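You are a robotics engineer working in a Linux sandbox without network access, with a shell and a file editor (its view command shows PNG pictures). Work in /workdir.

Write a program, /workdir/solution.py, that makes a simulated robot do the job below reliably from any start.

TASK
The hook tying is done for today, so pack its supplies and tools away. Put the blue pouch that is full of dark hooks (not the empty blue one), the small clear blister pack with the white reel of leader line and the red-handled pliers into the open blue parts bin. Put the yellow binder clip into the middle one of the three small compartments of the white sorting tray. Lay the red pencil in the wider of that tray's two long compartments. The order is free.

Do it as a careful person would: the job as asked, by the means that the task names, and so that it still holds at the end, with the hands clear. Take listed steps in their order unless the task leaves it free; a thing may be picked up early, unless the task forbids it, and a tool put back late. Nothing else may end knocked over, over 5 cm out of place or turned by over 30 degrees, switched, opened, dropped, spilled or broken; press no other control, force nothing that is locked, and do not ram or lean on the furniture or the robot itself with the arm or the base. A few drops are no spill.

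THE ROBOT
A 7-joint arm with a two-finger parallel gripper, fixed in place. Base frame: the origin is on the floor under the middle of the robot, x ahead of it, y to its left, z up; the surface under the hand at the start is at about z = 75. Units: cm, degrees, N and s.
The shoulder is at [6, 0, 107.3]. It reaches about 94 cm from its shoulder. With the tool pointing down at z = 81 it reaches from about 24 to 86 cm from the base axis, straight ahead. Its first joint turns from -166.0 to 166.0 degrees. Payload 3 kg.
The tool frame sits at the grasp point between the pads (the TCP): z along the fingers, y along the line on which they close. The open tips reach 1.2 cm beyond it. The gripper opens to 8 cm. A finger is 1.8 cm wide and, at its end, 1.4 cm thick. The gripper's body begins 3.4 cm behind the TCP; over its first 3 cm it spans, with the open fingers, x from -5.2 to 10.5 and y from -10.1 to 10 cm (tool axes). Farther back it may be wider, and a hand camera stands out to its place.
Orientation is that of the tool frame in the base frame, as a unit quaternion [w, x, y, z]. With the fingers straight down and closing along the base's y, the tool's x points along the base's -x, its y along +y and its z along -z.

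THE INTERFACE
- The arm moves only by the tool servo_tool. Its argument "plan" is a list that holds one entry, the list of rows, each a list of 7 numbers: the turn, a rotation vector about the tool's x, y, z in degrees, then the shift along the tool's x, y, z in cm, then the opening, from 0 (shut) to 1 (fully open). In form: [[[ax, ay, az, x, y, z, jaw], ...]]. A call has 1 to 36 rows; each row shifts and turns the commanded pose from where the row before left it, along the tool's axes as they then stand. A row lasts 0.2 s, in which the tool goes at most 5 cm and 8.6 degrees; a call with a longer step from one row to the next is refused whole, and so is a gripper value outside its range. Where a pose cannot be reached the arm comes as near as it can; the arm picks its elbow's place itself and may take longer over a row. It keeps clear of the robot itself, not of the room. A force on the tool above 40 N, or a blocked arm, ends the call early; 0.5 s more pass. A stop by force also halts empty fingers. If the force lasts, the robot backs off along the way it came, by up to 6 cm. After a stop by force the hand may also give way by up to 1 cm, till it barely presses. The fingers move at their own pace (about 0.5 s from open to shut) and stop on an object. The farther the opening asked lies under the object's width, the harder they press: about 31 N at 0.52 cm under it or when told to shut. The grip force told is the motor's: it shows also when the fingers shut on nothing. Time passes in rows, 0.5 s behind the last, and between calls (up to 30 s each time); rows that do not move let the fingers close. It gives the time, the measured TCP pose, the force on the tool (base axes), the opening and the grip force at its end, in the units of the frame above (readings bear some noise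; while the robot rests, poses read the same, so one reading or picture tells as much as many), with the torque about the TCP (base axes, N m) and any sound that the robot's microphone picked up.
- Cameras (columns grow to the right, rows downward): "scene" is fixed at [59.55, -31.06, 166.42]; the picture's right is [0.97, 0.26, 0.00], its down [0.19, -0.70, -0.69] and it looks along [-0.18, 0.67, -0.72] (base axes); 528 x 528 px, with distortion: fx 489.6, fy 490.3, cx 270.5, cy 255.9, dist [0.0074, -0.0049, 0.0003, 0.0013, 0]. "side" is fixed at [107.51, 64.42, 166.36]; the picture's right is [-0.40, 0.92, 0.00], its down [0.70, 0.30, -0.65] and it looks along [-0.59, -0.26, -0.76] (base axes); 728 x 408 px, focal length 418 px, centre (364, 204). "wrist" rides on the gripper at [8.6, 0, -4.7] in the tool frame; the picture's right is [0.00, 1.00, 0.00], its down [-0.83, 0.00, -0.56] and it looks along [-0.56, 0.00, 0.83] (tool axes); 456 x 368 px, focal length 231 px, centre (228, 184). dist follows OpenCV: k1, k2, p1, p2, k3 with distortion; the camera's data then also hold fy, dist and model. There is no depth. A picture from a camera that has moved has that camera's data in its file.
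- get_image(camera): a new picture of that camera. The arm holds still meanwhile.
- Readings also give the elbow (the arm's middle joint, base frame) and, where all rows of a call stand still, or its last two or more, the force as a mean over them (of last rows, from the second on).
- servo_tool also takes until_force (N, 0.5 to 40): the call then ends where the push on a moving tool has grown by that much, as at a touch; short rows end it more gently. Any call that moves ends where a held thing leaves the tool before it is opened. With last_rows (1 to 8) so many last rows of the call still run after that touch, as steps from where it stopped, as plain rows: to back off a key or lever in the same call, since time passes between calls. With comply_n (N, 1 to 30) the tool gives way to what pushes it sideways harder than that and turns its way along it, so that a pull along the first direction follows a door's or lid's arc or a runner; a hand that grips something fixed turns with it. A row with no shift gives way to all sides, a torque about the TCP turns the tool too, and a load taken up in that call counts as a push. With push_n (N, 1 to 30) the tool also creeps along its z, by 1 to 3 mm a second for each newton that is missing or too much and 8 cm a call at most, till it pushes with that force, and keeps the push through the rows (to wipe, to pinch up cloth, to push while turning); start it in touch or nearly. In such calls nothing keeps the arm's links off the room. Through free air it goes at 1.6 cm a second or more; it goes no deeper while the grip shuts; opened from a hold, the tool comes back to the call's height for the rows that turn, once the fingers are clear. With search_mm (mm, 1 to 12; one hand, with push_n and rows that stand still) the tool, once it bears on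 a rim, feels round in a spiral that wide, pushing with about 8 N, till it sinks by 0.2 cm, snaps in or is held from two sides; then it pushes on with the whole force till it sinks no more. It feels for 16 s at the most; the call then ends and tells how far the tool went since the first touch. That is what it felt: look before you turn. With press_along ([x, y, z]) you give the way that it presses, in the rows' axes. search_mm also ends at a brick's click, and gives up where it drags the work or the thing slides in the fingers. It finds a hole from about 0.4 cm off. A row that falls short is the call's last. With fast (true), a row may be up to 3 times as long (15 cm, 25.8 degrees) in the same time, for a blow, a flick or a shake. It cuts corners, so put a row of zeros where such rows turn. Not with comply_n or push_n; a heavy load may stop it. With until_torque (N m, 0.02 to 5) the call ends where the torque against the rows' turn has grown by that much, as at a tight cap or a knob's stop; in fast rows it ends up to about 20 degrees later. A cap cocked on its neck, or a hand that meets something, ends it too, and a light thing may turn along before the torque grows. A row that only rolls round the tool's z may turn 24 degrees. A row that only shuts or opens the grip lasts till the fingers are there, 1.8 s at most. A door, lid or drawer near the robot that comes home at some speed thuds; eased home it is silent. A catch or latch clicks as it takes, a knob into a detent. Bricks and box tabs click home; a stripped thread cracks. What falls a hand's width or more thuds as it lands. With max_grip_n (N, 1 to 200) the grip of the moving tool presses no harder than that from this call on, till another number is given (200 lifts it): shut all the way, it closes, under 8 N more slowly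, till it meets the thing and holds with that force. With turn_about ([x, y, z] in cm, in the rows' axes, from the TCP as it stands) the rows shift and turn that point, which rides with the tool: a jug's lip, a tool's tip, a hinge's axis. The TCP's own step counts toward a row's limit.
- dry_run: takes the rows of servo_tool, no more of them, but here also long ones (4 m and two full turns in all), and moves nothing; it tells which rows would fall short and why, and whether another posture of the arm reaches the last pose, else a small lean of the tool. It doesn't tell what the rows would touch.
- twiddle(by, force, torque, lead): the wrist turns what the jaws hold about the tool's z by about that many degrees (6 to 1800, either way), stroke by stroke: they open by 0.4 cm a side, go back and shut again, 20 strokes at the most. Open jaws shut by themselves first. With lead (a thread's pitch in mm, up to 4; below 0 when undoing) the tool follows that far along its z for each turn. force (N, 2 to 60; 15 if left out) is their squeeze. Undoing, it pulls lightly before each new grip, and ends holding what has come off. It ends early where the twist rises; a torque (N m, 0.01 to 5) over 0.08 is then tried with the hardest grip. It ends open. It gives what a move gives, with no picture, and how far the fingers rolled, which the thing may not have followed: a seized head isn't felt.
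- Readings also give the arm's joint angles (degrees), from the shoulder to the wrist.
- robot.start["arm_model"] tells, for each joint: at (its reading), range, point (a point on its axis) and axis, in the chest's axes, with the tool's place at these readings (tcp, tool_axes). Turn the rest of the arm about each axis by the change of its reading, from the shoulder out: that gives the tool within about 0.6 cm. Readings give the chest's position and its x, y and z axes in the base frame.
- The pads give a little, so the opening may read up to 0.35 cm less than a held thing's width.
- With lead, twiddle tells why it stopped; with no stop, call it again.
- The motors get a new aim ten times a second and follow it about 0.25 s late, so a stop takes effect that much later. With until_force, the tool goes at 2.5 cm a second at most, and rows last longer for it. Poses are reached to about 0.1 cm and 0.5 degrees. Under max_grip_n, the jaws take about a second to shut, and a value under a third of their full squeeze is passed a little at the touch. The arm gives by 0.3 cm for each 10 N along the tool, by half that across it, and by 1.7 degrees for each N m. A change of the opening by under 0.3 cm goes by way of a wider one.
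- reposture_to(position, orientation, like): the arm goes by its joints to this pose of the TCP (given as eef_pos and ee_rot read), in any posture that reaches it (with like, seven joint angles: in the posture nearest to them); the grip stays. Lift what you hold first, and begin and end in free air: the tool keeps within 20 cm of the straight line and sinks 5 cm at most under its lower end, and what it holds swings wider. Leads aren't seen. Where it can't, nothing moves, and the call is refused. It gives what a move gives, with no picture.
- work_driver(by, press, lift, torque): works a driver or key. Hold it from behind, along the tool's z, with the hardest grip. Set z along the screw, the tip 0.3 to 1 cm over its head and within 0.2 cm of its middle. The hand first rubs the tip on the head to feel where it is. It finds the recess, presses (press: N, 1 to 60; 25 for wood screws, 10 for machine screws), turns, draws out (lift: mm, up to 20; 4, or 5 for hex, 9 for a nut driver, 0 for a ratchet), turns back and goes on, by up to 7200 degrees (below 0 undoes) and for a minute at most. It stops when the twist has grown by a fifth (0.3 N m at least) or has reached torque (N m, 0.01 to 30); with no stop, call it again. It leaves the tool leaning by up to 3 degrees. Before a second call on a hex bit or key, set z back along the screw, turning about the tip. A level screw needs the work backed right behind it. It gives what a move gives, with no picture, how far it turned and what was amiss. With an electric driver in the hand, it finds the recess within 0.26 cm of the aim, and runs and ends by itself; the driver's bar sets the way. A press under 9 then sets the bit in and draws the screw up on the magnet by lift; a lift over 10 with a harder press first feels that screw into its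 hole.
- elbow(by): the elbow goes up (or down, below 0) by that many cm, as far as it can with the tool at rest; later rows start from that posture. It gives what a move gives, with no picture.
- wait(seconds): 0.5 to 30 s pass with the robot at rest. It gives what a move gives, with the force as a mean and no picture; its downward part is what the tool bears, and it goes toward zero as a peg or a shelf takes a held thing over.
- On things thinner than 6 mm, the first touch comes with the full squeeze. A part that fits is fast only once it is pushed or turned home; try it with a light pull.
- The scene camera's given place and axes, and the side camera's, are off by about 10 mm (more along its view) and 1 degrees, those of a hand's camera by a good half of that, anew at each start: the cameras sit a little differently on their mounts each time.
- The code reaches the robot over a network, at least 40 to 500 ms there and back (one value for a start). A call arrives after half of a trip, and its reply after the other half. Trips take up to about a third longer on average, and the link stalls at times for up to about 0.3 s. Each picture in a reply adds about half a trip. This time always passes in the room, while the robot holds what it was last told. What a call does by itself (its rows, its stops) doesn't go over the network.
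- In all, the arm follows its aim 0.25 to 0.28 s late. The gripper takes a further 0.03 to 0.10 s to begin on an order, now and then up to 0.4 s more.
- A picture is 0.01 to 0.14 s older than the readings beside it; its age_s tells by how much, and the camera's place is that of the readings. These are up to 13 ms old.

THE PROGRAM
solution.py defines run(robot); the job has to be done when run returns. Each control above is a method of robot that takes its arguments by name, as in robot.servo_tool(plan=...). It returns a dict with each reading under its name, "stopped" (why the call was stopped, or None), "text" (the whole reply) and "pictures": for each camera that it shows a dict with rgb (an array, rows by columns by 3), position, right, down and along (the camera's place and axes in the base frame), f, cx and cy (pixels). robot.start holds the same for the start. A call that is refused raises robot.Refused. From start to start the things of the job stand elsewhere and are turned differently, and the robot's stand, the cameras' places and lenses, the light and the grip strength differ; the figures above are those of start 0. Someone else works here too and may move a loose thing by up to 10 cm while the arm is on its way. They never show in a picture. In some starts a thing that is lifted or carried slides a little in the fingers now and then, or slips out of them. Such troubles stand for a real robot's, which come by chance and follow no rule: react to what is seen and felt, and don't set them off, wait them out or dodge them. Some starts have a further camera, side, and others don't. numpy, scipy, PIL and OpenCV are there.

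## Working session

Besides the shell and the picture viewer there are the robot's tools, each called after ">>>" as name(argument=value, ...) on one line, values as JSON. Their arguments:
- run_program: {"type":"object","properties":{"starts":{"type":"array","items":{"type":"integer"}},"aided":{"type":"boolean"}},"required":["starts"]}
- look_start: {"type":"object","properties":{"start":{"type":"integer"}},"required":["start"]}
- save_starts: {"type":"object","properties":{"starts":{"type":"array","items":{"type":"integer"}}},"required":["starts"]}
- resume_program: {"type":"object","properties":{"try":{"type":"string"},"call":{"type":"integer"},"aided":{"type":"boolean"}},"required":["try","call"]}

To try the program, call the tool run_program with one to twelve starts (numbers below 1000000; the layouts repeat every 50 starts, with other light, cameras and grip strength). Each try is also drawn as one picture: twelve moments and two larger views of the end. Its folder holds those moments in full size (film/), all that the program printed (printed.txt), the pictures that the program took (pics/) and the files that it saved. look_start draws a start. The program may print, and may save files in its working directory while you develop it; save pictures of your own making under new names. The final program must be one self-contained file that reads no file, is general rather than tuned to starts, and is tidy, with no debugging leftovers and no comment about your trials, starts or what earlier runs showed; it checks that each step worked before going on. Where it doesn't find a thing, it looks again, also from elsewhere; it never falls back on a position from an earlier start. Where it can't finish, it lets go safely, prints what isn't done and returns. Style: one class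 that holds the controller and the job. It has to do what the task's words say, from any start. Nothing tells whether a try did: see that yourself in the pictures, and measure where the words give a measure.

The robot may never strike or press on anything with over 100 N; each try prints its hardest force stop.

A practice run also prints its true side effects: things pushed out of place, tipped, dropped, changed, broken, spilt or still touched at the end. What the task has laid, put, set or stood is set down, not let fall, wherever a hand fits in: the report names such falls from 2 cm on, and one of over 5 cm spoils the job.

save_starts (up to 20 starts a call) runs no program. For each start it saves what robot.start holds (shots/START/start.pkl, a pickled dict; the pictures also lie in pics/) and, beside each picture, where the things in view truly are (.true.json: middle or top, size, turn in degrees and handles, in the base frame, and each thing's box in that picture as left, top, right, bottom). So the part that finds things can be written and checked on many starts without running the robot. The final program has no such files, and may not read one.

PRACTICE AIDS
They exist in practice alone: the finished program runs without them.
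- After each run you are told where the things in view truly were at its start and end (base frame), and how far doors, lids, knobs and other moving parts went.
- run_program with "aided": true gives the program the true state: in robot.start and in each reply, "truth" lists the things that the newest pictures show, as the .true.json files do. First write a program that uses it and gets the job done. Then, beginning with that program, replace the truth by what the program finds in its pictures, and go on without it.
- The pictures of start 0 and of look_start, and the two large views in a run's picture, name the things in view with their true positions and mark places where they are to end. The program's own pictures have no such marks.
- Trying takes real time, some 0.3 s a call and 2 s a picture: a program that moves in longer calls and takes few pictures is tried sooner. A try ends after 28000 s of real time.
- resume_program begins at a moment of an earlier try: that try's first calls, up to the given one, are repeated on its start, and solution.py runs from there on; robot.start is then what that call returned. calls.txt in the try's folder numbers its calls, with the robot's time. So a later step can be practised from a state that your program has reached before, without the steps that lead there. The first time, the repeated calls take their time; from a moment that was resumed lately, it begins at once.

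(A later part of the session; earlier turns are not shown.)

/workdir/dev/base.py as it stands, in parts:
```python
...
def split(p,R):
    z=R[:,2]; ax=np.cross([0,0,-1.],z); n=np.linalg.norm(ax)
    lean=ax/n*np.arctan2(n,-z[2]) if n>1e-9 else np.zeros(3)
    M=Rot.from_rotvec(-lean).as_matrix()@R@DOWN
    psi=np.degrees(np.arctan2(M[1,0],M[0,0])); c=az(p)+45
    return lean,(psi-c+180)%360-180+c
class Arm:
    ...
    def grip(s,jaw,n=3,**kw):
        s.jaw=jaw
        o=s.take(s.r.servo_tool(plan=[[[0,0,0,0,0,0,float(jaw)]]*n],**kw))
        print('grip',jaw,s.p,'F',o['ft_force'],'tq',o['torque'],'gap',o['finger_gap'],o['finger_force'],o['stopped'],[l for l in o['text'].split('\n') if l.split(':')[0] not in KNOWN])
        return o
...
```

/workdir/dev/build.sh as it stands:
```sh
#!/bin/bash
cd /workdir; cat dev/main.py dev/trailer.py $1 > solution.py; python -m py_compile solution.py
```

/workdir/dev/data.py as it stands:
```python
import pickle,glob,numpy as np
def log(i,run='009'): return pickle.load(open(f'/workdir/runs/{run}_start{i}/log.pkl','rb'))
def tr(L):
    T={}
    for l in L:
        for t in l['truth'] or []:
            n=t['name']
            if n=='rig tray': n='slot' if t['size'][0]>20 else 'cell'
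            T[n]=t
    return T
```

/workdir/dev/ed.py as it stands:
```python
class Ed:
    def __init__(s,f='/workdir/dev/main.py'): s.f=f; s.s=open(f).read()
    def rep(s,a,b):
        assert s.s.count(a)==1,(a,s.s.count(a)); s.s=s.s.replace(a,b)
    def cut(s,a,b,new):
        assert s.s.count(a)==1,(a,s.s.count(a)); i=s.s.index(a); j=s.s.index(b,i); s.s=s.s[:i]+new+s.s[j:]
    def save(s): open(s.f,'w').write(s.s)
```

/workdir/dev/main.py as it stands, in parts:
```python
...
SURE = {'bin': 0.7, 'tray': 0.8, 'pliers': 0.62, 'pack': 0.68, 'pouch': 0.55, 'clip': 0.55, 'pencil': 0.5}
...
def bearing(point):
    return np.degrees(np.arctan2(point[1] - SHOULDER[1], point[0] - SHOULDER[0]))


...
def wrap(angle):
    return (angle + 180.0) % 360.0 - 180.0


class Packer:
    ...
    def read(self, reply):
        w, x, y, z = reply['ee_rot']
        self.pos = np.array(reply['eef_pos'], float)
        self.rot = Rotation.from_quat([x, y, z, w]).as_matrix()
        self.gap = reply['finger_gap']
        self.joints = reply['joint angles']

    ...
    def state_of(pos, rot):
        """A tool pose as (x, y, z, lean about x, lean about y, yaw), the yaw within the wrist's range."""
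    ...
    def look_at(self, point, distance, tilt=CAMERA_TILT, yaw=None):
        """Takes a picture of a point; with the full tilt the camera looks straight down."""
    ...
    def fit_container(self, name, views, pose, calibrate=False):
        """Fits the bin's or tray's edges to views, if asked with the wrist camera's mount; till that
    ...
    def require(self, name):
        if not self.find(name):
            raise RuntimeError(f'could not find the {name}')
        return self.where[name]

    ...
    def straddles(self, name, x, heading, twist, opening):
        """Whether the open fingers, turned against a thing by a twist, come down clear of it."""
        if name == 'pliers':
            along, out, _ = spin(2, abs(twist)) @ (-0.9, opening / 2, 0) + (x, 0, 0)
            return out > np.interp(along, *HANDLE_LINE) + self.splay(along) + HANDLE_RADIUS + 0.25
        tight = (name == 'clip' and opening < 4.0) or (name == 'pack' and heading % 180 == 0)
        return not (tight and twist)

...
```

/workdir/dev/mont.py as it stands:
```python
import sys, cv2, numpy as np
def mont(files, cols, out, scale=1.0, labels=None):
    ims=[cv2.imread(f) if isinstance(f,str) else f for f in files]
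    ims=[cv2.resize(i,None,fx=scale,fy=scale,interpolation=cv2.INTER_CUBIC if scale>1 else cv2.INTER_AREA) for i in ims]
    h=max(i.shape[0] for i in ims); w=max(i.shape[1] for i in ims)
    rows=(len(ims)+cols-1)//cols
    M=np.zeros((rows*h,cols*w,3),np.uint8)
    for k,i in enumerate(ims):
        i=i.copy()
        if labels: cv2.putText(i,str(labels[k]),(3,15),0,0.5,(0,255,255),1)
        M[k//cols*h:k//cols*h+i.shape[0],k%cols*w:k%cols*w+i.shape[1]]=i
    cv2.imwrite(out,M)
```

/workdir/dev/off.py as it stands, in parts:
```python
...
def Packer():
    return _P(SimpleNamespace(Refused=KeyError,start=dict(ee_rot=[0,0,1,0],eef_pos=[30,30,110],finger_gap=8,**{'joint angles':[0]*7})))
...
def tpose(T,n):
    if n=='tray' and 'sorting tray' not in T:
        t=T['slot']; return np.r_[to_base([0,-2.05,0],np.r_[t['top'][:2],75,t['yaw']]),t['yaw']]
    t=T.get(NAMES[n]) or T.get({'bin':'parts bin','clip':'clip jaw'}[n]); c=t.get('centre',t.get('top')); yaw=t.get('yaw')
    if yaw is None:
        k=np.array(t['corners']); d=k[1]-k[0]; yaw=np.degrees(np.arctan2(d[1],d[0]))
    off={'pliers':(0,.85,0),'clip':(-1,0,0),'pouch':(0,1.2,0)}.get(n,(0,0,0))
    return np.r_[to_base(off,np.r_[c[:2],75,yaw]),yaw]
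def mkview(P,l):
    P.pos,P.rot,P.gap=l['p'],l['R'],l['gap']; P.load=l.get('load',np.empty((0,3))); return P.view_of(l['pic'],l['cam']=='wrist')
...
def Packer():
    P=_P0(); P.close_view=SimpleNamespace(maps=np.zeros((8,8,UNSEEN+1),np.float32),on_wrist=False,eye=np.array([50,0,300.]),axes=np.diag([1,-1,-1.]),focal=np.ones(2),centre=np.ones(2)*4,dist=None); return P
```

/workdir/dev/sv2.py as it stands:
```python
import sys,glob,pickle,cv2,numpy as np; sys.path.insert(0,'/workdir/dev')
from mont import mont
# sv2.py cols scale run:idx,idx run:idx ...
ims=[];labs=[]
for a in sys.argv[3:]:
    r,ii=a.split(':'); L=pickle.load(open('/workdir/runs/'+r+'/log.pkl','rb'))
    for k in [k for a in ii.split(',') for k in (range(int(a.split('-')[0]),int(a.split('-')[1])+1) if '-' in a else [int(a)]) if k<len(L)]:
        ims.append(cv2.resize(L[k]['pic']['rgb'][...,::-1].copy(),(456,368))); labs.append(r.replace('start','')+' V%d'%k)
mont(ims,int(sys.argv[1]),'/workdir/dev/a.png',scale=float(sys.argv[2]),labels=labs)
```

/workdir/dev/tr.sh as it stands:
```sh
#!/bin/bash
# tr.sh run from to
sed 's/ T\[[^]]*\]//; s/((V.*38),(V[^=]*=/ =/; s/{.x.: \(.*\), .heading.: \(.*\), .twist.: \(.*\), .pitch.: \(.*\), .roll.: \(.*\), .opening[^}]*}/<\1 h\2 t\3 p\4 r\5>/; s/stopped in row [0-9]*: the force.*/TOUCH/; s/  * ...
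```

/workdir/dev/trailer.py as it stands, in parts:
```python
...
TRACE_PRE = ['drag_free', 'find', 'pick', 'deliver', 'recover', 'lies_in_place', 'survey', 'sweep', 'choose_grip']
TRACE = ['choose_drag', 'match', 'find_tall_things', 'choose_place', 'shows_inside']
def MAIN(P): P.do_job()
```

```bash
cd /workdir; W=150 dev/tr.sh 028_start30 > /tmp/t30.txt; grep -n "match(bin\|> pick\|> drag\|thud\|^!" /tmp/t30.txt | head -24 | cut -c1-130; n=$(grep -n "the bin did not" /tmp/t30.txt | head -1 | cut -d: -f1); sed -n "$((n-20)),${n}p" /tmp/t30.txt | cut -c1-130
```

```text
28: match(bin,V15,[ 60.72 -32.37 75. 42. ],14) = (1.00,[ 61. -32.59 75. 41.94])
38:> pick(pliers,<-1.5 h0 t0 p10 r0>)
46:#44 t106 p[54.13, -17.51, 96.94] g7.97 F[-0.2, -0.2, 0.4] q[-15, 1, -4, 132, 0, 45, -48] ['heard: thud']
54: match(bin,V19,[ 61. -32.59 75. 41.94],14) = (1.00,[ 61. -32.59 75. 42.08])
63:> drag_free(pliers)
75: match(bin,V22,[ 61. -32.59 75. 42.08],14) = (1.00,[ 61.02 -32.59 75. 41.91])
84:> pick(pliers,<1.8 h0 t0 p20 r0>)
92:! pick RuntimeError('stopped in row 5: the held thing left the tool; the commanded pose is now the measured one')
99: match(bin,V26,[ 61.02 -32.59 75. 41.91],14) = (1.00,[ 61.05 -32.56 75. 42.03])
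106:> drag_free(pliers)
118: match(bin,V28,[ 61.05 -32.56 75. 42.03],14) = (1.00,[ 61.13 -32.69 75. 41.92])
127:> pick(pliers,<1.8 h180 t0 p0 r0>)
138:! deliver RuntimeError('the bin did not stay in place')
141: #105 t229 p[60.12, -32.0, 93.32] g4.70 F[-0.2, -0.7, -0.4] q[-16, 23, -15, 108, 8, 48, 12] ['heard: thud']
145: match(bin,V33,[ 61.13 -32.69 75. 41.92],14) = (0.00,[ 70.08 -35.93 75. 127.43])
147: match(bin,V34,[ 61.13 -32.69 75. 41.92],14) = (0.00,[ 68.36 -45.33 75. 179.42])
156: match(bin,V41,[ 71.52 -45.57 75. 35. ],14) = (0.98,[ 73.3 -47.15 74.74 37.63])
167:> pick(pliers,<-1.5 h180 t0 p-10 r0>)
184: match(bin,V47,[ 73.3 -47.15 74.74 37.63],12) = (0.91,[ 73.29 -47.14 74.78 37.43])
194:> pick(pack,<0 h270 t0 p0 r0>)
202:#156 t324 p[67.4, -30.72, 96.85] g8.03 F[0.4, 0.1, 0.0] q[-18, 30, -9, 91, 5, 58, -55] ['heard: thud']
210: match(bin,V51,[ 73.29 -47.14 74.78 37.43],14) = (0.92,[ 71.8 -45.08 75. 217.47])
221:> pick(pack,<0 h0 t0 p10 r6>)
225:! pick RuntimeError('a finger landed on something beside the pack')
 match(bin,V28,[ 61.05 -32.56 75. 42.03],14) = (1.00,[ 61.13 -32.69 75. 41.92])
find = True
> find(pliers)
 #91 t203 p[54.71, -12.46, 92.2] g7.99 F[0.2, -0.1, -0.7] q[-2, 17, -3, 118, -24, 71, -33] 
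 match(pliers,V29,[ 51.43 -15.39 75. 61.99],14) = (0.89,[ 51.72 -15.46 75. 84.29])
find = True
> choose_grip(pliers)
 choose_place(pliers,<1.8 h180 t0 p0 r0>) = ([ 60.26 -31.73 84.38],R)
choose_grip = <1.8 h180 t0 p0 r0>
> pick(pliers,<1.8 h180 t0 p0 r0>)
 #93 t210 p[51.93, -13.6, 85.12] g7.99 F[-0.9, 0.2, -0.3] q[-2, 12, -13, 141, 6, 26, 74] 
 #95 t213 p[52.08, -13.68, 79.54] g7.99 F[0.2, 0.7, -1.2] q[-4, 21, -10, 139, 12, 19, 70] 
 #97 t215 p[51.91, -13.72, 77.21] g7.99 F[0.1, -0.4, 0.4] q[-5, 25, -8, 139, 13, 16, 69] 
 #98 t217 p[51.87, -13.64, 76.32] g7.99 F[-0.7, 0.2, 0.3] q[-6, 26, -8, 138, 14, 15, 68] 
 #99 t218 p[51.96, -13.58, 76.48] g7.99 F[-0.4, -1.7, 0.6] q[-5, 26, -8, 138, 14, 15, 69] 
 #100 t220 p[51.93, -13.66, 76.47] g4.56 F[-1.3, -0.9, -0.3] q[-5, 26, -8, 138, 14, 15, 69] 
 #101 t222 p[50.28, -11.64, 78.51] g4.51 F[-0.7, -0.2, -2.6] q[-2, 20, -10, 143, 13, 16, 72] 
> deliver(pliers,<1.8 h180 t0 p0 r0>)
 choose_place(pliers,<1.8 h180 t0 p0 r0>) = ([ 60.26 -31.73 84.38],R)
 #102 t226 p[60.12, -32.02, 93.3] g3.46 F[0.4, 0.7, -2.1] q[-16, 23, -15, 108, 8, 48, 12] 
! deliver RuntimeError('the bin did not stay in place')
```

```bash
cd /workdir; python dev/sv2.py 4 0.8 028_start30:29-32,51,52,53,54; sed -n 205,222p /tmp/t30.txt | grep "match" | cut -c1-130
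```

```text
 match(bin,V51,[ 73.29 -47.14 74.78 37.43],14) = (0.92,[ 71.8 -45.08 75. 217.47])
 match(pack,V52,[ 65.69 -22.91 75.01 150.01],14) = (0.94,[ 67.45 -30.56 75. 115.93])
 match(pack,V53,[ 67.45 -30.56 75. 115.93],14) = (0.91,[ 67.4 -30.69 75. 116.46])
```

View /workdir/dev/a.png

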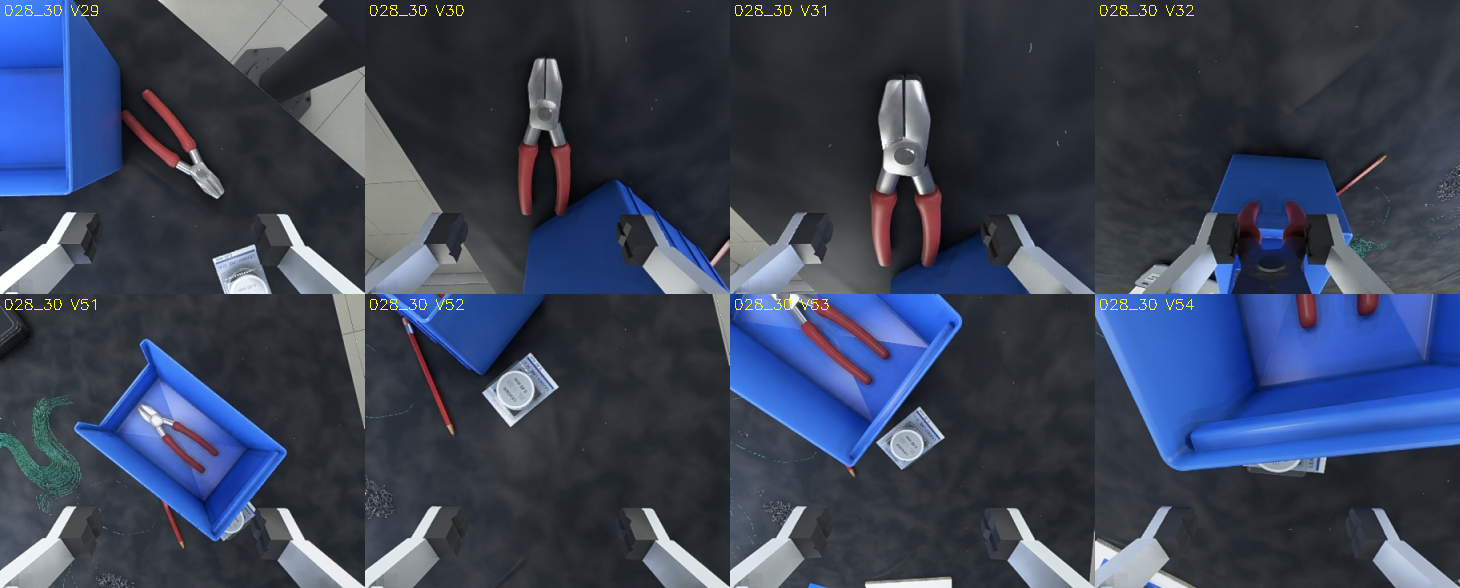

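```bash
cd /workdir/dev; cat > t24.py <<'E'
from off import *
import glob,re
for r in sorted(glob.glob('/workdir/runs/02[2-8]_start*'))[int(sys.argv[1])::2]:
    tr=open(r+'/trace.txt').read(); L=pickle.load(open(r+'/log.pkl','rb'))
    ms=re.findall(r'match\(bin,V(\d+).*= \(([\d.]+),\[([^\]]*)\]',tr); out=[]
    P=Packer()
    tp=tpose({t['name']:t for v in L[:20] for t in v['truth']},'bin')
    for k,(v,sc,pose) in enumerate(ms[:4]):
        v=int(v); P.mount=L[v]['mount']; view=mkview(P,L[v]); p=np.array(pose.split(),float)
        if abs(wrap(p[3]-tp[3]))>90: p[3]+=180
        s=[P.fit_container('bin',[view],p+(0,0,0,t))[0] for t in (0,180)]
        out.append('%.2f/%.2f'%tuple(s))
        if k==0:
            vs=[view]+[mkview(P,L[i]) for i in range(4)]
            out.append('(%.2f/%.2f)'%tuple(P.fit_container('bin',vs,p+(0,0,0,t))[0] for t in (0,180)))
    print(r[-11:],*out,flush=True)
E
export OMP_NUM_THREADS=1 OPENBLAS_NUM_THREADS=1; python t24.py 0 > o1.txt 2>&1 & python t24.py 1 > o2.txt 2>&1; wait; cat o1.txt o2.txt | tail -42
```

```text
022_start25 1.00/0.90 (1.00/0.62) 1.00/0.71 1.00/0.00 1.00/0.00
022_start27 1.00/0.73 (1.00/0.65) 1.00/0.73 1.00/0.00 1.00/0.73
022_start29 1.00/0.00 (0.94/0.69) 1.00/0.00 1.00/0.76 1.00/0.77
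022_start31 1.00/0.69 (0.98/0.70) 1.00/0.00 0.97/0.78 1.00/0.79
022_start33 1.00/0.67 (0.90/0.73) 1.00/0.61 0.96/0.75 1.00/0.74
023_start29
024_start29
025_start17 1.00/0.90 (0.99/0.65) 1.00/0.72 1.00/0.72 1.00/0.72
025_start30 1.00/0.00 (0.98/0.67) 1.00/0.00 1.00/0.83 1.00/0.78
025_start32 1.00/0.78 (1.00/0.80) 1.00/0.70 1.00/0.77 1.00/0.76
026_start17 1.00/0.90 (0.99/0.65) 1.00/0.90 1.00/0.90 1.00/0.90
026_start67 1.00/0.80 (1.00/0.64) 1.00/0.00 1.00/0.74 1.00/0.00
026_start78 0.00/0.00 (0.00/0.08) 0.00/0.00 0.00/0.00 0.00/0.00
027_start23 1.00/0.76 (0.97/0.73) 1.00/0.72 1.00/0.69 1.00/0.67
/027_start3 1.00/0.79 (0.99/0.71) 0.99/0.00 1.00/0.00 1.00/0.86
028_start12 1.00/0.00 (0.98/0.85) 1.00/0.00 1.00/0.00 1.00/0.77
/028_start3 1.00/0.79 (1.00/0.71) 1.00/0.00 0.99/0.00 1.00/0.91
022_start26 1.00/0.79 (0.99/0.69) 1.00/0.81 1.00/0.79 0.99/0.79
022_start28 1.00/0.00 (0.99/0.67) 1.00/0.00 1.00/0.00 1.00/0.72
022_start30 1.00/0.91 (0.99/0.67) 1.00/0.00 1.00/0.00 1.00/0.00
022_start32 1.00/0.77 (1.00/0.80) 1.00/0.72 1.00/0.75 1.00/0.77
022_start34 1.00/0.73 (1.00/0.68) 1.00/0.00 1.00/0.78 1.00/0.78
023_start33
024_start33
025_start20 1.00/0.78 (1.00/0.72) 1.00/0.00 1.00/0.93 1.00/0.00
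025_start31 1.00/0.81 (0.97/0.70) 1.00/0.73 1.00/0.72 1.00/0.69
025_start33 0.98/0.67 (0.99/0.73) 0.99/0.66 1.00/0.70 0.97/0.74
026_start31 1.00/0.66 (0.96/0.70) 0.99/0.72 1.00/0.70 1.00/0.79
026_start70 1.00/0.71 (1.00/0.71) 1.00/0.69 1.00/0.72 1.00/0.68
026_start81 1.00/0.00 (0.89/0.69) 1.00/0.89 1.00/0.00 1.00/0.74
027_start26 1.00/0.76 (0.99/0.75) 1.00/0.78 1.00/0.78 1.00/0.79
/027_start8 0.95/0.00 (0.99/0.65) 0.95/0.00 0.95/0.00 0.94/0.89
028_start23 1.00/0.84 (0.96/0.72) 1.00/0.69 1.00/0.84 1.00/0.69
028_start30 1.00/0.91 (0.99/0.67) 1.00/0.92 1.00/0.91 1.00/0.00
```

```bash
cd /workdir; W=150 dev/tr.sh 028_start3 > /tmp/t3.txt; grep -A6 "^> pick(pencil" /tmp/t3.txt | grep "pick(\|TOUCH" | cut -c1-70 | paste - - | tail -9; grep "match(pencil" /tmp/t3.txt | sed -n '3p;8p' | cut -c1-100; grep -n "drag\|match(clip" /tmp/t3.txt | cut -c1-120 | head; for s in 23 12; do dev/tr.sh 028_start$s | grep "^> pick\|^> drag\|^!" | cut -c1-70 | sed -n 2,14p; done
```

```text
> pick(pencil,<-6 h180 t0 p0 r0>)	> pick(pencil,<6 h0 t0 p0 r0>)
 #284 t584 p[36.46, 70.35, 77.79] g2.60 F[0.3, 0.3, 0.5] q[65, 63, 1, 	> pick(pencil,<4 h0 t0 p0 r0>)
 #294 t606 p[35.52, 68.78, 77.94] g2.57 F[-0.5, -0.3, 0.6] q[67, 58, 0	> pick(pencil,<6 h180 t0 p0 r0>)
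 #305 t636 p[36.26, 70.22, 77.8] g2.58 F[-0.8, -0.8, 1.4] q[52, 65, 22	> pick(pencil,<0 h0 t0 p0 r0>)
 #315 t660 p[32.97, 65.36, 77.93] g2.62 F[-0.5, -0.9, 0.8] q[66, 50, 1	> pick(pencil,<4 h180 t0 p0 r0>)
 #327 t690 p[35.04, 68.62, 77.97] g2.60 F[-0.9, -0.4, 0.5] q[53, 59, 1	> pick(pencil,<0 h0 t-15 p0 r0>)
 #343 t725 p[32.9, 65.36, 77.95] g3.24 F[-0.5, -1.0, 2.5] q[70, 50, -3	> pick(pencil,<6 h0 t15 p0 r0>)
 #353 t746 p[36.68, 70.3, 77.86] g3.19 F[-0.5, -0.7, 2.0] q[67, 63, -1	> pick(pencil,<4 h0 t15 p0 r0>)
 #363 t767 p[35.18, 69.0, 77.99] g3.19 F[0.7, -1.1, 1.3] q[70, 58, -4,	> pick(pencil,<-4 h180 t0 p-10 r0>)
 match(pencil,V77,[32.95 65.81 75. 53.94],14) = (0.94,[32.67 65.52 75. 54.23])
 match(pencil,V97,[ 14.33 58.32 75. 241.01],11,75.40) = (0.00,[25.33 58.32 75.4 36. ])
65:> drag_free(pliers)
66: choose_drag(pliers) = ([48.04 21.37 76.38],R,[-1.77 4.68 0. ])
85:> drag_free(pliers)
86: choose_drag(pliers) = ([51.81 21.35 77. ],R,[-0.47 4.98 0. ])
280: match(clip,V60,[ 28.94 41.25 75. 285. ],14) = (1.00,[ 29.12 40.78 75. 284.08])
308: match(clip,V64,[ 27.73 41.52 74.67 280.27],14) = (1.00,[20.98 45.63 75. 81.69])
310: match(clip,V65,[20.98 45.63 75. 81.69],14) = (0.98,[20.87 45.71 75. 77.46])
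313:> drag_free(clip)
314: choose_drag(clip) = ([19.09 43.23 76.83],R,[3.38 3.68 0. ])
329: match(clip,V67,[22.56 47.55 75. 77.46],14) = (0.97,[23.42 48.6 75. 61.52])
> drag_free(pliers)
> drag_free(pliers)
> pick(pliers,<-2.8 h180 t0 p20 r0>)
> pick(pack,<0 h90 t0 p-10 r0>)
! pick RuntimeError('the pack did not stay in place')
> pick(pack,<0 h90 t0 p0 r0>)
> drag_free(pack)
> pick(pack,<0 h270 t-15 p0 r6>)
! pick RuntimeError('no proper hold on the pack')
> pick(pack,<0 h0 t0 p20 r0>)
! pick RuntimeError('a finger landed on something beside the pack')
> pick(pack,<0 h270 t0 p0 r-6>)
> pick(pouch,<0 h0 t0 p0 r0>)
> drag_free(pliers)
> drag_free(pliers)
> drag_free(pliers)
> pick(pliers,<-1.5 h0 t0 p20 r0>)
> pick(pack,<0 h90 t0 p0 r0>)
> pick(pack,<0 h90 t15 p0 r0>)
! pick RuntimeError('no proper hold on the pack')
> pick(pack,<0 h270 t0 p10 r0>)
> pick(pouch,<0 h315 t0 p0 r0>)
> pick(pouch,<0 h300 t0 p0 r0>)
> pick(clip,<0 h0 t0 p10 r0>)
> drag_free(clip)
> pick(clip,<0 h0 t20 p-10 r0>)
```

```bash
cd /workdir; for s in 23 12; do dev/tr.sh 028_start$s | grep -B9 "^! pick.*no proper" | cut -c1-90| grep -v "find\|choose"; done;  dev/tr.sh 028_start23 | grep -B5 "^! pick.*did not stay" | cut -c1-110; dev/tr.sh 028_start3 | grep -B7 "^! pick.*did not stay" | cut -c1-110
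```

```text
> pick(pack,<0 h270 t-15 p0 r6>)
 #144 t307 p[47.7, -16.31, 85.67] g7.97 F[-0.8, 0.3, 0.2] q[-11, 7, -9, 148, -12, 24, -1] 
 #146 t310 p[47.69, -16.12, 80.19] g7.97 F[-1.6, -0.1, 0.7] q[-11, 16, -9, 147, -12, 15, 0
 #148 t312 p[47.67, -16.14, 77.8] g7.97 F[0.2, -0.1, -0.1] q[-11, 21, -9, 146, -12, 12, 0]
 #149 t314 p[47.7, -16.07, 76.87] g7.97 F[-0.3, 0.2, 0.4] q[-11, 22, -9, 145, -12, 11, 1] 
 #150 t315 p[47.69, -16.08, 76.98] g7.97 F[-0.9, 0.2, 0.1] q[-11, 22, -9, 145, -12, 11, 1]
 #151 t318 p[47.69, -16.08, 76.97] g6.75 F[0.3, 0.0, 0.3] q[-11, 22, -9, 145, -12, 11, 0] 
 #152 t319 p[47.7, -16.08, 76.98] g6.64 F[0.7, 0.4, 0.7] q[-11, 22, -9, 145, -12, 11, 1] 
! pick RuntimeError('no proper hold on the pack')
> pick(pack,<0 h90 t15 p0 r0>)
 #132 t320 p[18.9, -54.67, 85.06] g7.97 F[-0.2, 0.0, 0.4] q[-70, 22, -5, 124, 4, 33, 80] 
 #134 t322 p[18.86, -54.79, 79.54] g7.97 F[0.1, -0.3, -0.1] q[-71, 29, -5, 123, 5, 27, 78]
 #136 t325 p[18.97, -54.81, 77.12] g7.97 F[-0.2, 0.3, 0.0] q[-71, 33, -5, 122, 6, 25, 78] 
 #137 t327 p[19.02, -54.67, 76.27] g7.97 F[0.2, 0.3, -0.2] q[-72, 34, -3, 122, 5, 23, 79] 
 #138 t329 p[18.97, -54.77, 76.35] g7.97 F[0.1, -0.5, -0.6] q[-72, 34, -3, 122, 5, 24, 79]
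 #139 t331 p[18.96, -54.76, 76.45] g6.83 F[-0.5, 0.2, 0.1] q[-72, 33, -3, 122, 5, 24, 79] 
 #140 t333 p[18.96, -54.76, 76.45] g6.75 F[0.3, -0.2, 0.4] q[-72, 33, -3, 122, 5, 24, 79] 
! pick RuntimeError('no proper hold on the pack')
--
 #246 t572 p[44.94, -14.06, 77.56] g4.56 F[0.7, 0.1, 0.6] q[-29, 19, 8, 145, -12, 25, -182
 #247 t574 p[44.95, -14.09, 76.63] g4.56 F[0.4, -1.4, 0.0] q[-29, 21, 7, 144, -13, 24, -18
 #248 t576 p[44.97, -14.12, 76.55] g4.56 F[0.4, -0.3, 0.4] q[-29, 21, 7, 144, -13, 24, -18
 #249 t578 p[44.95, -14.05, 76.71] g2.73 F[0.1, 0.7, 2.5] q[-29, 21, 8, 144, -13, 24, -181
 #250 t580 p[45.09, -14.0, 76.93] g1.85 F[0.7, 2.0, 7.9] q[-29, 20, 8, 145, -13, 24, -182]
 #251 t583 p[45.06, -13.97, 76.92] g2.79 F[-0.3, 0.0, 0.3] q[-29, 20, 8, 145, -13, 24, -18
 #252 t584 p[44.93, -14.03, 77.62] g2.79 F[0.4, 0.2, 0.1] q[-30, 19, 8, 145, -13, 25, -182
 #253 t586 p[44.86, -14.1, 76.59] g2.79 F[-0.1, -0.7, -0.4] q[-29, 21, 8, 145, -13, 23, -1
 #254 t588 p[44.86, -14.1, 76.6] g0.00 F[0.0, 0.6, -1.6] q[-29, 21, 8, 145, -13, 23, -182]
! pick RuntimeError('no proper hold on the clip')
choose_grip = <0 h90 t0 p-10 r0>
> pick(pack,<0 h90 t0 p-10 r0>)
 #98 t216 p[42.45, 25.65, 85.37] g7.98 F[0.2, 0.1, -1.0] q[-20, 17, 52, 140, -17, 39, -149] 
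 elbow #99 t217 p[42.47, 25.64, 85.35] g7.98 F[0.3, 1.2, -0.1] q[-7, 13, 40, 141, -9, 38, -155] ['out of reach
 #101 t220 p[42.4, 25.71, 79.81] g7.98 F[-0.5, -0.3, -0.5] q[-2, 23, 33, 139, -19, 32, -148] 
! pick RuntimeError('the pack did not stay in place')
find = True
> choose_grip(pouch)
 choose_place(pouch,<0 h135 t0 p8 r0>) = ([58.22 12.04 81.8 ],R)
choose_grip = <0 h135 t0 p8 r0>
> pick(pouch,<0 h135 t0 p8 r0>)
 #178 t375 p[51.06, 25.06, 85.22] g8.01 F[0.7, 0.7, -0.7] q[29, 16, 0, 134, -16, 29, -82] 
 #180 t378 p[50.99, 25.07, 79.59] g8.01 F[-0.2, -0.1, -0.5] q[30, 24, -1, 133, -19, 22, -79] 
! pick RuntimeError('the pouch did not stay in place')
```

```bash
cd /workdir; dev/tr.sh 028_start23 | grep "match(pack" | head -4 | cut -c1-110; cat > dev/e19.py <<'E'
import sys; sys.path.insert(0,'/workdir/dev')
from ed import Ed
e=Ed()
e.rep("{-1.5: 0, -0.3: 2, -2.8: 2, 0.8: 5, 1.8: 7}","{-1.5: 0, -0.3: 2, -2.8: 2, 0.6: 6}")
e.rep("slowly=grip.twist != 0","slowly=grip.twist and name in ('pencil', 'pliers')")
e.rep("ATTEMPTS = 6","ATTEMPTS = 8")
e.rep("""            failed = [(old.heading, old.twist) for old in self.tried[name] if old.x == x]
            if (heading, twist) not in failed and self.straddles(name, x, heading, twist, opening):
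""","""            failed = [old for old in self.tried[name] if old.x == x]
            repeats = any(abs(wrap(2 * (heading + twist - old.heading - old.twist))) <= 90 if old.blocked
                          else (old.heading, old.twist) == (heading, twist) for old in failed)
            if not repeats and self.straddles(name, x, heading, twist, opening):
""")
e.rep("opening=opening)","opening=opening, blocked=False)")
e.rep("""            raise RuntimeError(f'a finger landed""","""            self.tried[name][-1].blocked = True
            raise RuntimeError(f'a finger landed""")
e.cut("""            return max((self.fit_container(name, [view], pose + (0, 0, 0, turn)) for turn in (0, 180)),""","        if name == 'tray':\n            score, pose = self.fit_c","""            return self.fit_bin([view], pose)
""")
e.rep("    def fit(self, name, view, pose):",'''    def fit_bin(self, views, pose):
        """Fits the bin both ways round. Once its front is known, that way counts for more."""
        fits = [self.fit_container('bin', views, pose + (0, 0, 0, turn)) for turn in (0, 180)]
        if self.surveyed:
            fits = [(score - 0.15 * (abs(wrap(at[3] - self.where['bin'][3])) > 90), at) for score, at in fits]
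        return max(fits, key=lambda fit: fit[0])

    def fit(self, name, view, pose):''')
e.rep("""        self.require('bin')
        return True
""","""        home = self.require('bin')
        score, home = self.fit_bin([self.close_view, self.look_at(home, 40, 8, self.other_side(home, 70))], home)
        if score < SURE['bin']:
            raise RuntimeError('the bin did not stay in place')
        self.where['bin'], self.surveyed = home, True
        return True
""")
e.rep("        self.crumpled = False\n","        self.crumpled = False\n        self.surveyed = False\n")
e.rep("""                yaw = self.state_of(*self.aim)[5]
                yaw += 80 if yaw < bearing(guess) + 45 else -80
""","""                yaw = self.other_side(guess, 80)
""")
e.rep("""            yaw = self.state_of(*self.aim)[5]
            yaw += 70 if yaw < bearing(middle) + 45 else -70
""","""            yaw = self.other_side(middle, 70)
""")
e.rep("    # ------------------------------------------------------------------ pictures\n",'''    def other_side(self, point, angle):
        """The hand's yaw for a second look at a point: turned toward the middle of the wrist's range."""
        yaw = self.state_of(*self.aim)[5]
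        return yaw + (angle if yaw < bearing(point) + 45 else -angle)

    # ------------------------------------------------------------------ pictures
''')
e.save()
E
python dev/e19.py; sed -i "s/^TRACE = \[/TRACE = ['fit_bin', /" dev/trailer.py; dev/build.sh
```

```text
 match(pack,V30,[ 42.36 25.58 75. 105. ],14) = (0.80,[ 42.26 25.58 75. 105.91])
 match(pack,V34,[ 42.29 25.64 74.94 105.71],14) = (0.95,[ 48.37 19.56 75. 105.3 ])
 match(pack,V35,[ 48.37 19.56 75. 105.3 ],14) = (0.93,[ 48.39 19.43 75. 105.21])
 match(pack,V39,[ 52.12 -12.46 74.98 105.26],14) = (0.95,[ 51.43 -19.17 75. 95.67])
```

>>> run_program(starts=[30,80,17,24,31,20], aided=true)

```text
start 30: the program ran to its end; ended at 326 s after 139 calls; force stops 0; side effects: none; picture: runs/029_start30/film.png
truly, at the start (base frame, cm): hook pouch middle [78.3, 6.9, 76.0]; blue bin top [61.0, -32.6, 75.4], turned 42.0 degrees; leader line pack middle [59.8, 3.7, 76.0], turned -30.0 degrees; binder clip middle [41.8, 13.1, 75.4], turned -116.0 degrees; rig tray top [55.2, 44.1, 75.4], turned 98.0 degrees; pliers middle [43.1, -5.2, 75.8], turned 59.0 degrees; pencil middle [76.5, -35.5, 75.4], turned 91.0 degrees; rig tray top [49.3, 43.3, 75.4], turned 98.0 degrees; clip jaw middle [42.2, 14.0, 75.9], turned to -0.0 degrees (shut 0.0, open 24.0); foam board middle [77.0, 9.7, 75.3], turned -99.0 degrees
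truly, at the end (base frame, cm): hook pouch middle [62.7, -34.1, 79.6]; blue bin top [61.0, -32.6, 75.4], turned 42.0 degrees; leader line pack middle [61.7, -35.6, 77.8], turned -48.0 degrees; binder clip middle [55.5, 44.2, 75.8], turned -81.0 degrees; rig tray top [55.5, 44.2, 75.4], turned 97.0 degrees; pliers middle [60.3, -33.0, 76.2], turned -49.0 degrees; pencil middle [49.4, 43.0, 75.8], turned 95.0 degrees; rig tray top [49.6, 43.4, 75.4], turned 97.0 degrees; sorting tray middle [51.7, 43.7, 76.7], turned 97.0 degrees; clip jaw middle [55.3, 45.2, 76.3], turned to -0.0 degrees (shut 0.0, open 24.0)
truly, parts that move: clip jaw turns from 0 (shut) to 24 (open) degrees: -0 at the start, -0 to -0 on the way, -0 at the end
Everything is put away.

start 80: the program ran to its end; ended at 624 s after 237 calls; force stops 0; side effects: none; picture: runs/029_start80/film.png
truly, at the start (base frame, cm): hook pouch middle [78.3, 6.9, 76.0]; blue bin top [61.0, -32.6, 75.4], turned 42.0 degrees; leader line pack middle [59.8, 3.7, 76.0], turned -30.0 degrees; binder clip middle [41.8, 13.1, 75.4], turned -116.0 degrees; rig tray top [55.2, 44.1, 75.4], turned 98.0 degrees; pliers middle [43.1, -5.2, 75.8], turned 59.0 degrees; pencil middle [76.5, -35.5, 75.4], turned 91.0 degrees; rig tray top [49.3, 43.3, 75.4], turned 98.0 degrees; parts bin middle [61.0, -32.6, 81.2], turned 42.0 degrees
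truly, at the end (base frame, cm): hook pouch middle [64.2, -34.2, 79.9]; blue bin top [63.1, -32.1, 75.4], turned 41.0 degrees; leader line pack middle [63.6, -34.8, 77.9], turned -49.0 degrees; binder clip middle [55.0, 44.2, 75.8], turned -81.0 degrees; rig tray top [55.0, 44.1, 75.4], turned 98.0 degrees; pliers middle [62.5, -32.8, 76.2], turned -49.0 degrees; pencil middle [78.1, -43.9, 75.4], turned 92.0 degrees; rig tray top [49.2, 43.3, 75.4], turned 98.0 degrees; sorting tray middle [51.3, 43.6, 76.7], turned 98.0 degrees; clip jaw middle [54.8, 45.2, 76.3], turned to -0.0 degrees (shut 0.0, open 24.0)
truly, parts that move: clip jaw turns from 0 (shut) to 24 (open) degrees: -0 at the start, -0 to -0 on the way, -0 at the end
Trouble: there is no room to get at the pencil
Trouble: there is no room to get at the pencil
Trouble: there is no room to get at the pencil
Trouble: there is no room to get at the pencil
Trouble: there is no room to get at the pencil
Trouble: there is no room to get at the pencil
Trouble: there is no room to get at the pencil
Trouble: there is no room to get at the pencil
Trouble: there is no room to get at the pencil
Trouble: there is no room to get at the pencil
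Trouble: there is no room to get at the pencil
Not put away: pencil

start 17: the program ran to its end; ended at 399 s after 160 calls; force stops 0; side effects: none; picture: runs/029_start17/film.png
truly, at the start (base frame, cm): hook pouch middle [54.0, 63.8, 76.0]; blue bin top [54.7, 35.1, 75.4], turned 153.0 degrees; leader line pack middle [25.6, 61.4, 76.0], turned 12.0 degrees; rig tray top [2.8, 75.9, 75.4], turned -153.0 degrees; pliers middle [39.0, 42.8, 75.8], turned -123.0 degrees; pencil middle [71.6, 48.6, 75.4], turned 159.0 degrees; rig tray top [5.5, 70.7, 75.4], turned -153.0 degrees; clip jaw middle [12.2, 55.7, 75.9], turned to -0.0 degrees (shut 0.0, open 24.0); parts bin middle [54.7, 35.1, 81.2], turned 153.0 degrees
truly, at the end (base frame, cm): hook pouch middle [59.5, 37.7, 79.1]; blue bin top [54.7, 35.1, 75.4], turned 153.0 degrees; leader line pack middle [56.4, 37.0, 77.9], turned 69.0 degrees; binder clip middle [2.8, 75.9, 75.8], turned 116.0 degrees; rig tray top [2.8, 75.9, 75.4], turned -153.0 degrees; pliers middle [55.3, 35.0, 76.2], turned 64.0 degrees; pencil middle [6.0, 70.8, 75.8], turned -153.0 degrees; rig tray top [5.5, 70.7, 75.4], turned -153.0 degrees; sorting tray middle [4.5, 72.5, 76.7], turned -153.0 degrees; clip jaw middle [3.3, 75.0, 76.3], turned to -0.0 degrees (shut 0.0, open 24.0)
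truly, parts that move: clip jaw turns from 0 (shut) to 24 (open) degrees: -0 at the start, -0 to -0 on the way, -0 at the end
Trouble: stopped in row 22: the held thing left the tool; the commanded pose is now the measured one
Everything is put away.

start 24: the program ran to its end; ended at 365 s after 142 calls; force stops 0; side effects: none; picture: runs/029_start24/film.png
truly, at the start (base frame, cm): hook pouch middle [57.5, 60.3, 76.0]; blue bin top [78.7, 15.6, 75.4], turned -56.0 degrees; leader line pack middle [39.2, 53.6, 76.0], turned -158.0 degrees; binder clip middle [32.3, 40.8, 75.4], turned 157.0 degrees; rig tray top [11.0, 64.7, 75.4], turned -127.0 degrees; pliers middle [48.0, 41.5, 75.8], turned 7.0 degrees; pencil middle [85.6, 33.2, 75.4], turned 131.0 degrees; rig tray top [15.7, 61.1, 75.4], turned -127.0 degrees
truly, at the end (base frame, cm): hook pouch middle [76.6, 14.2, 80.4]; leader line pack middle [77.2, 13.1, 77.8], turned -146.0 degrees; binder clip middle [10.8, 64.5, 75.7], turned 143.0 degrees; rig tray top [10.9, 64.6, 75.4], turned -127.0 degrees; pliers middle [78.7, 14.8, 76.2], turned 34.0 degrees; pencil middle [14.7, 60.2, 75.8], turned 54.0 degrees; rig tray top [15.6, 61.0, 75.4], turned -127.0 degrees; sorting tray middle [13.9, 62.3, 76.7], turned -127.0 degrees; clip jaw middle [11.6, 63.9, 76.3], turned to -0.0 degrees (shut 0.0, open 24.0)
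truly, parts that move: clip jaw turns from 0 (shut) to 24 (open) degrees: -0 at the start, -0 to -0 on the way, -0 at the end
Trouble: the pack did not stay in place
Everything is put away.

start 31: the program ran to its end; ended at 314 s after 146 calls; force stops 0; side effects: none; picture: runs/029_start31/film.png
truly, at the start (base frame, cm): hook pouch middle [54.0, 63.8, 76.0]; leader line pack middle [43.1, 49.9, 76.0], turned 99.0 degrees; binder clip middle [27.7, 51.0, 75.4], turned -141.0 degrees; rig tray top [7.5, 70.7, 75.4], turned -156.0 degrees; pliers middle [51.6, 39.0, 75.8], turned -154.0 degrees; pencil middle [73.0, 45.5, 75.4], turned -11.0 degrees; rig tray top [9.9, 65.2, 75.4], turned -156.0 degrees; clip jaw middle [28.5, 51.7, 75.9], turned to -0.0 degrees (shut 0.0, open 24.0)
truly, at the end (base frame, cm): hook pouch middle [70.2, 25.9, 80.5]; leader line pack middle [69.1, 25.2, 77.9], turned -33.0 degrees; binder clip middle [7.5, 70.9, 75.8], turned 114.0 degrees; rig tray top [7.5, 70.7, 75.4], turned -156.0 degrees; pliers middle [67.5, 26.9, 76.2], turned -33.0 degrees; pencil middle [9.9, 65.3, 75.8], turned 24.0 degrees; rig tray top [9.9, 65.2, 75.4], turned -156.0 degrees; sorting tray middle [9.1, 67.2, 76.7], turned -156.0 degrees; clip jaw middle [7.9, 70.0, 76.3], turned to -0.0 degrees (shut 0.0, open 24.0)
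truly, parts that move: clip jaw turns from 0 (shut) to 24 (open) degrees: -0 at the start, -0 to -0 on the way, -0 at the end
Everything is put away.

start 20: the program ran to its end; ended at 623 s after 250 calls; force stops 1, the hardest at 40 N; side effects: none; picture: runs/029_start20/film.png
truly, at the start (base frame, cm): hook pouch middle [54.0, 63.8, 76.0]; leader line pack middle [27.9, 57.9, 76.0], turned -46.0 degrees; binder clip middle [23.9, 40.6, 75.4], turned 0.0 degrees; rig tray top [3.8, 78.8, 75.4], turned 132.0 degrees; pliers middle [42.5, 37.8, 75.8], turned -127.0 degrees; pencil middle [82.6, 37.4, 75.4], turned 127.0 degrees; rig tray top [-0.6, 74.8, 75.4], turned 132.0 degrees; clip jaw middle [22.9, 40.6, 75.9], turned to -0.0 degrees (shut 0.0, open 24.0)
truly, at the end (base frame, cm): hook pouch middle [71.9, 12.4, 80.1]; leader line pack middle [71.0, 11.1, 77.8], turned 156.0 degrees; binder clip middle [3.8, 78.6, 75.8], turned 132.0 degrees; rig tray top [3.8, 78.8, 75.4], turned 132.0 degrees; pliers middle [72.9, 10.7, 76.2], turned -25.0 degrees; pencil middle [-0.4, 74.5, 75.8], turned 133.0 degrees; rig tray top [-0.6, 74.8, 75.4], turned 132.0 degrees; sorting tray middle [1.0, 76.2, 76.7], turned 132.0 degrees; clip jaw middle [4.5, 77.8, 76.3], turned to -0.0 degrees (shut 0.0, open 24.0)
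truly, parts that move: clip jaw turns from 0 (shut) to 24 (open) degrees: -0 at the start, -0 to -0 on the way, -0 at the end
Trouble: no proper hold on the clip
Trouble: no proper hold on the pencil
Trouble: no proper hold on the pencil
Trouble: no proper hold on the pencil
Trouble: no proper hold on the pencil
Trouble: no proper hold on the pencil
Trouble: no proper hold on the pencil
Everything is put away.
```

```bash
cd /workdir; dev/tr.sh 029_start80 | sed -n '/> find(pencil/,$p' | grep -v "find\|recover\|tray\|choose_grip" | head -40 | cut -c1-125; echo; dev/tr.sh 029_start30 | sed -n '/> find(pencil/,$p' | grep  "match(pen\|choose_drag\|pick" | cut -c1-125
```

```text
 #108 t232 p[76.2, -29.01, 92.2] g7.99 F[0.8, 0.1, -0.2] q[-13, 41, -5, 85, -39, 45, -89] 
 match(pencil,V38,[ 76.82 -33.48 75. 92. ],14) = (0.57,[ 76.34 -35.23 75. 91.25])
> drag_free(pencil)
 choose_drag(pencil) = ([ 76.84 -28.44 76.67],R,[1.19 4.86 0. ])
 #110 t242 p[76.76, -28.41, 85.62] g0.01 F[0.3, -0.2, 0.6] q[-7, 54, -9, 71, -38, 58, -71] 
 #111 t244 p[76.82, -28.47, 79.9] g0.01 F[-0.4, 0.2, -0.2] q[-8, 61, -10, 68, -38, 55, -69] 
 #112 t247 p[76.73, -28.45, 76.59] g0.01 F[-0.4, 0.0, -0.2] q[-8, 65, -10, 65, -38, 54, -67] 
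 #113 t252 p[77.96, -23.66, 76.68] g0.01 F[-0.8, -0.2, 0.1] q[-4, 65, -9, 64, -38, 57, -65] 
 #114 t253 p[78.0, -23.65, 78.67] g0.01 F[0.2, 0.1, -0.5] q[-4, 63, -9, 66, -37, 58, -66] 
 #115 t255 p[78.0, -23.66, 78.67] g1.24 F[0.1, -0.5, -0.8] q[-4, 63, -9, 66, -37, 58, -66] 
 #116 t257 p[77.96, -23.55, 84.7] g1.24 F[-0.6, 0.3, -0.8] q[-4, 56, -9, 70, -37, 60, -68] 
 #117 t262 p[51.97, 48.08, 95.28] g7.98 F[-0.1, 0.4, 0.4] q[44, 51, 12, 56, -24, 103, -24] 
 #119 t267 p[77.69, -28.32, 92.24] g7.98 F[-0.9, 1.0, -0.5] q[-10, 50, -6, 68, -32, 63, -79] 
 match(pencil,V40,[ 76.93 -32.8 75. 91.25],14) = (0.92,[ 76.79 -44.26 75. 91.59])
 #121 t270 p[76.64, -43.97, 95.66] g7.98 F[0.0, 0.1, 0.2] q[-30, 55, 2, 53, -22, 58, -119] 
 match(pencil,V41,[ 76.79 -44.26 75. 91.59],14) = (0.78,[ 76.74 -43.57 75. 90.39])
> drag_free(pencil)
 choose_drag(pencil) = ([ 74.45 -46.22 76.7 ],R,[ 1.3 -0.74 0. ])
 #123 t278 p[74.5, -46.17, 85.74] g0.01 F[0.3, 0.5, 0.0] q[-37, 59, 7, 63, -23, 41, -139] 
 #124 t279 p[74.41, -46.24, 79.92] g0.01 F[-1.2, -0.2, 0.2] q[-37, 65, 6, 60, -23, 38, -138] 
 #125 t282 p[74.37, -46.28, 76.71] g0.01 F[0.6, -1.2, 1.1] q[-37, 70, 6, 56, -24, 37, -138] 
 #126 t285 p[75.74, -47.03, 76.77] g0.01 F[-1.1, -0.5, 2.5] q[-36, 75, 7, 46, -22, 41, -140] 
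 #127 t286 p[75.73, -47.07, 78.59] g0.01 F[0.4, -0.7, -0.8] q[-36, 72, 7, 49, -22, 42, -140] 
 #128 t288 p[75.73, -47.06, 78.59] g1.20 F[-0.2, -0.2, 0.5] q[-36, 72, 7, 49, -22, 42, -140] 
 #129 t290 p[75.73, -46.99, 84.61] g1.20 F[0.6, 0.0, 0.0] q[-37, 64, 8, 54, -22, 44, -141] 
 #130 t296 p[48.82, 47.5, 95.21] g8.00 F[0.1, 0.7, -0.2] q[37, 34, 23, 90, -43, 81, -44] 
 #132 t302 p[75.73, -39.89, 92.19] g8.00 F[-0.3, 0.6, -0.8] q[-26, 45, -1, 79, -39, 35, -108] 
 match(pencil,V43,[ 77.39 -43.94 75. 90.39],14) = (0.88,[ 77.08 -44.22 75. 92.82])
> drag_free(pencil)
 choose_drag(pencil) = ([ 74.92 -46.96 76.7 ],R,[1.26 0.81 0. ])
 #134 t310 p[74.77, -47.04, 85.64] g0.00 F[0.0, 0.1, -0.3] q[-39, 61, 10, 59, -26, 43, -139] 
 #135 t313 p[74.78, -47.11, 80.02] g0.00 F[0.2, 0.2, 0.0] q[-39, 68, 9, 55, -26, 40, -138] 
 #136 t316 p[74.8, -47.13, 76.7] g0.00 F[0.3, 0.6, 0.1] q[-38, 73, 9, 51, -26, 39, -138] 
 #137 t318 p[76.08, -46.34, 76.77] g0.00 F[0.2, 0.1, 0.1] q[-36, 75, 9, 46, -26, 42, -138] 
 #138 t320 p[76.07, -46.28, 78.6] g0.00 F[-0.3, 0.3, -0.2] q[-37, 72, 9, 49, -26, 42, -138] 
 #139 t321 p[76.07, -46.29, 78.6] g1.18 F[-0.9, -0.2, -0.3] q[-37, 72, 9, 49, -26, 42, -138] 
 #140 t323 p[76.04, -46.24, 84.66] g1.18 F[-0.3, -1.4, 0.2] q[-38, 64, 10, 55, -25, 45, -138] 
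 #141 t329 p[48.87, 47.41, 95.24] g8.00 F[0.1, -0.1, -0.9] q[33, 35, 28, 90, -45, 82, -43] 
 elbow #142 t330 p[48.86, 47.38, 95.24] g8.00 F[0.1, 0.2, 0.1] q[41, 33, 18, 90, -40, 79, -46] ['out of reach, approached as 
 #144 t337 p[75.93, -39.67, 92.22] g8.00 F[-0.3, -0.4, 0.1] q[-24, 45, -4, 79, -36, 34, -109] 

 match(pencil,V38,[ 76.55 -34.87 75. 92. ],14) = (0.63,[ 76.48 -34.87 75. 90.99])
 choose_drag(pencil) = ([ 77.02 -28.08 76.67],R,[1.21 4.85 0. ])
 match(pencil,V40,[ 77.09 -32.44 75. 90.99],14) = (0.86,[ 77.01 -35.25 75. 95.34])
> pick(pencil,<6 h0 t-15 p35 r-6>)
 match(pencil,V44,[51.78 43.73 74.96 97.79],11,75.40) = (0.83,[49.43 43.7 75.4 94.88])
```

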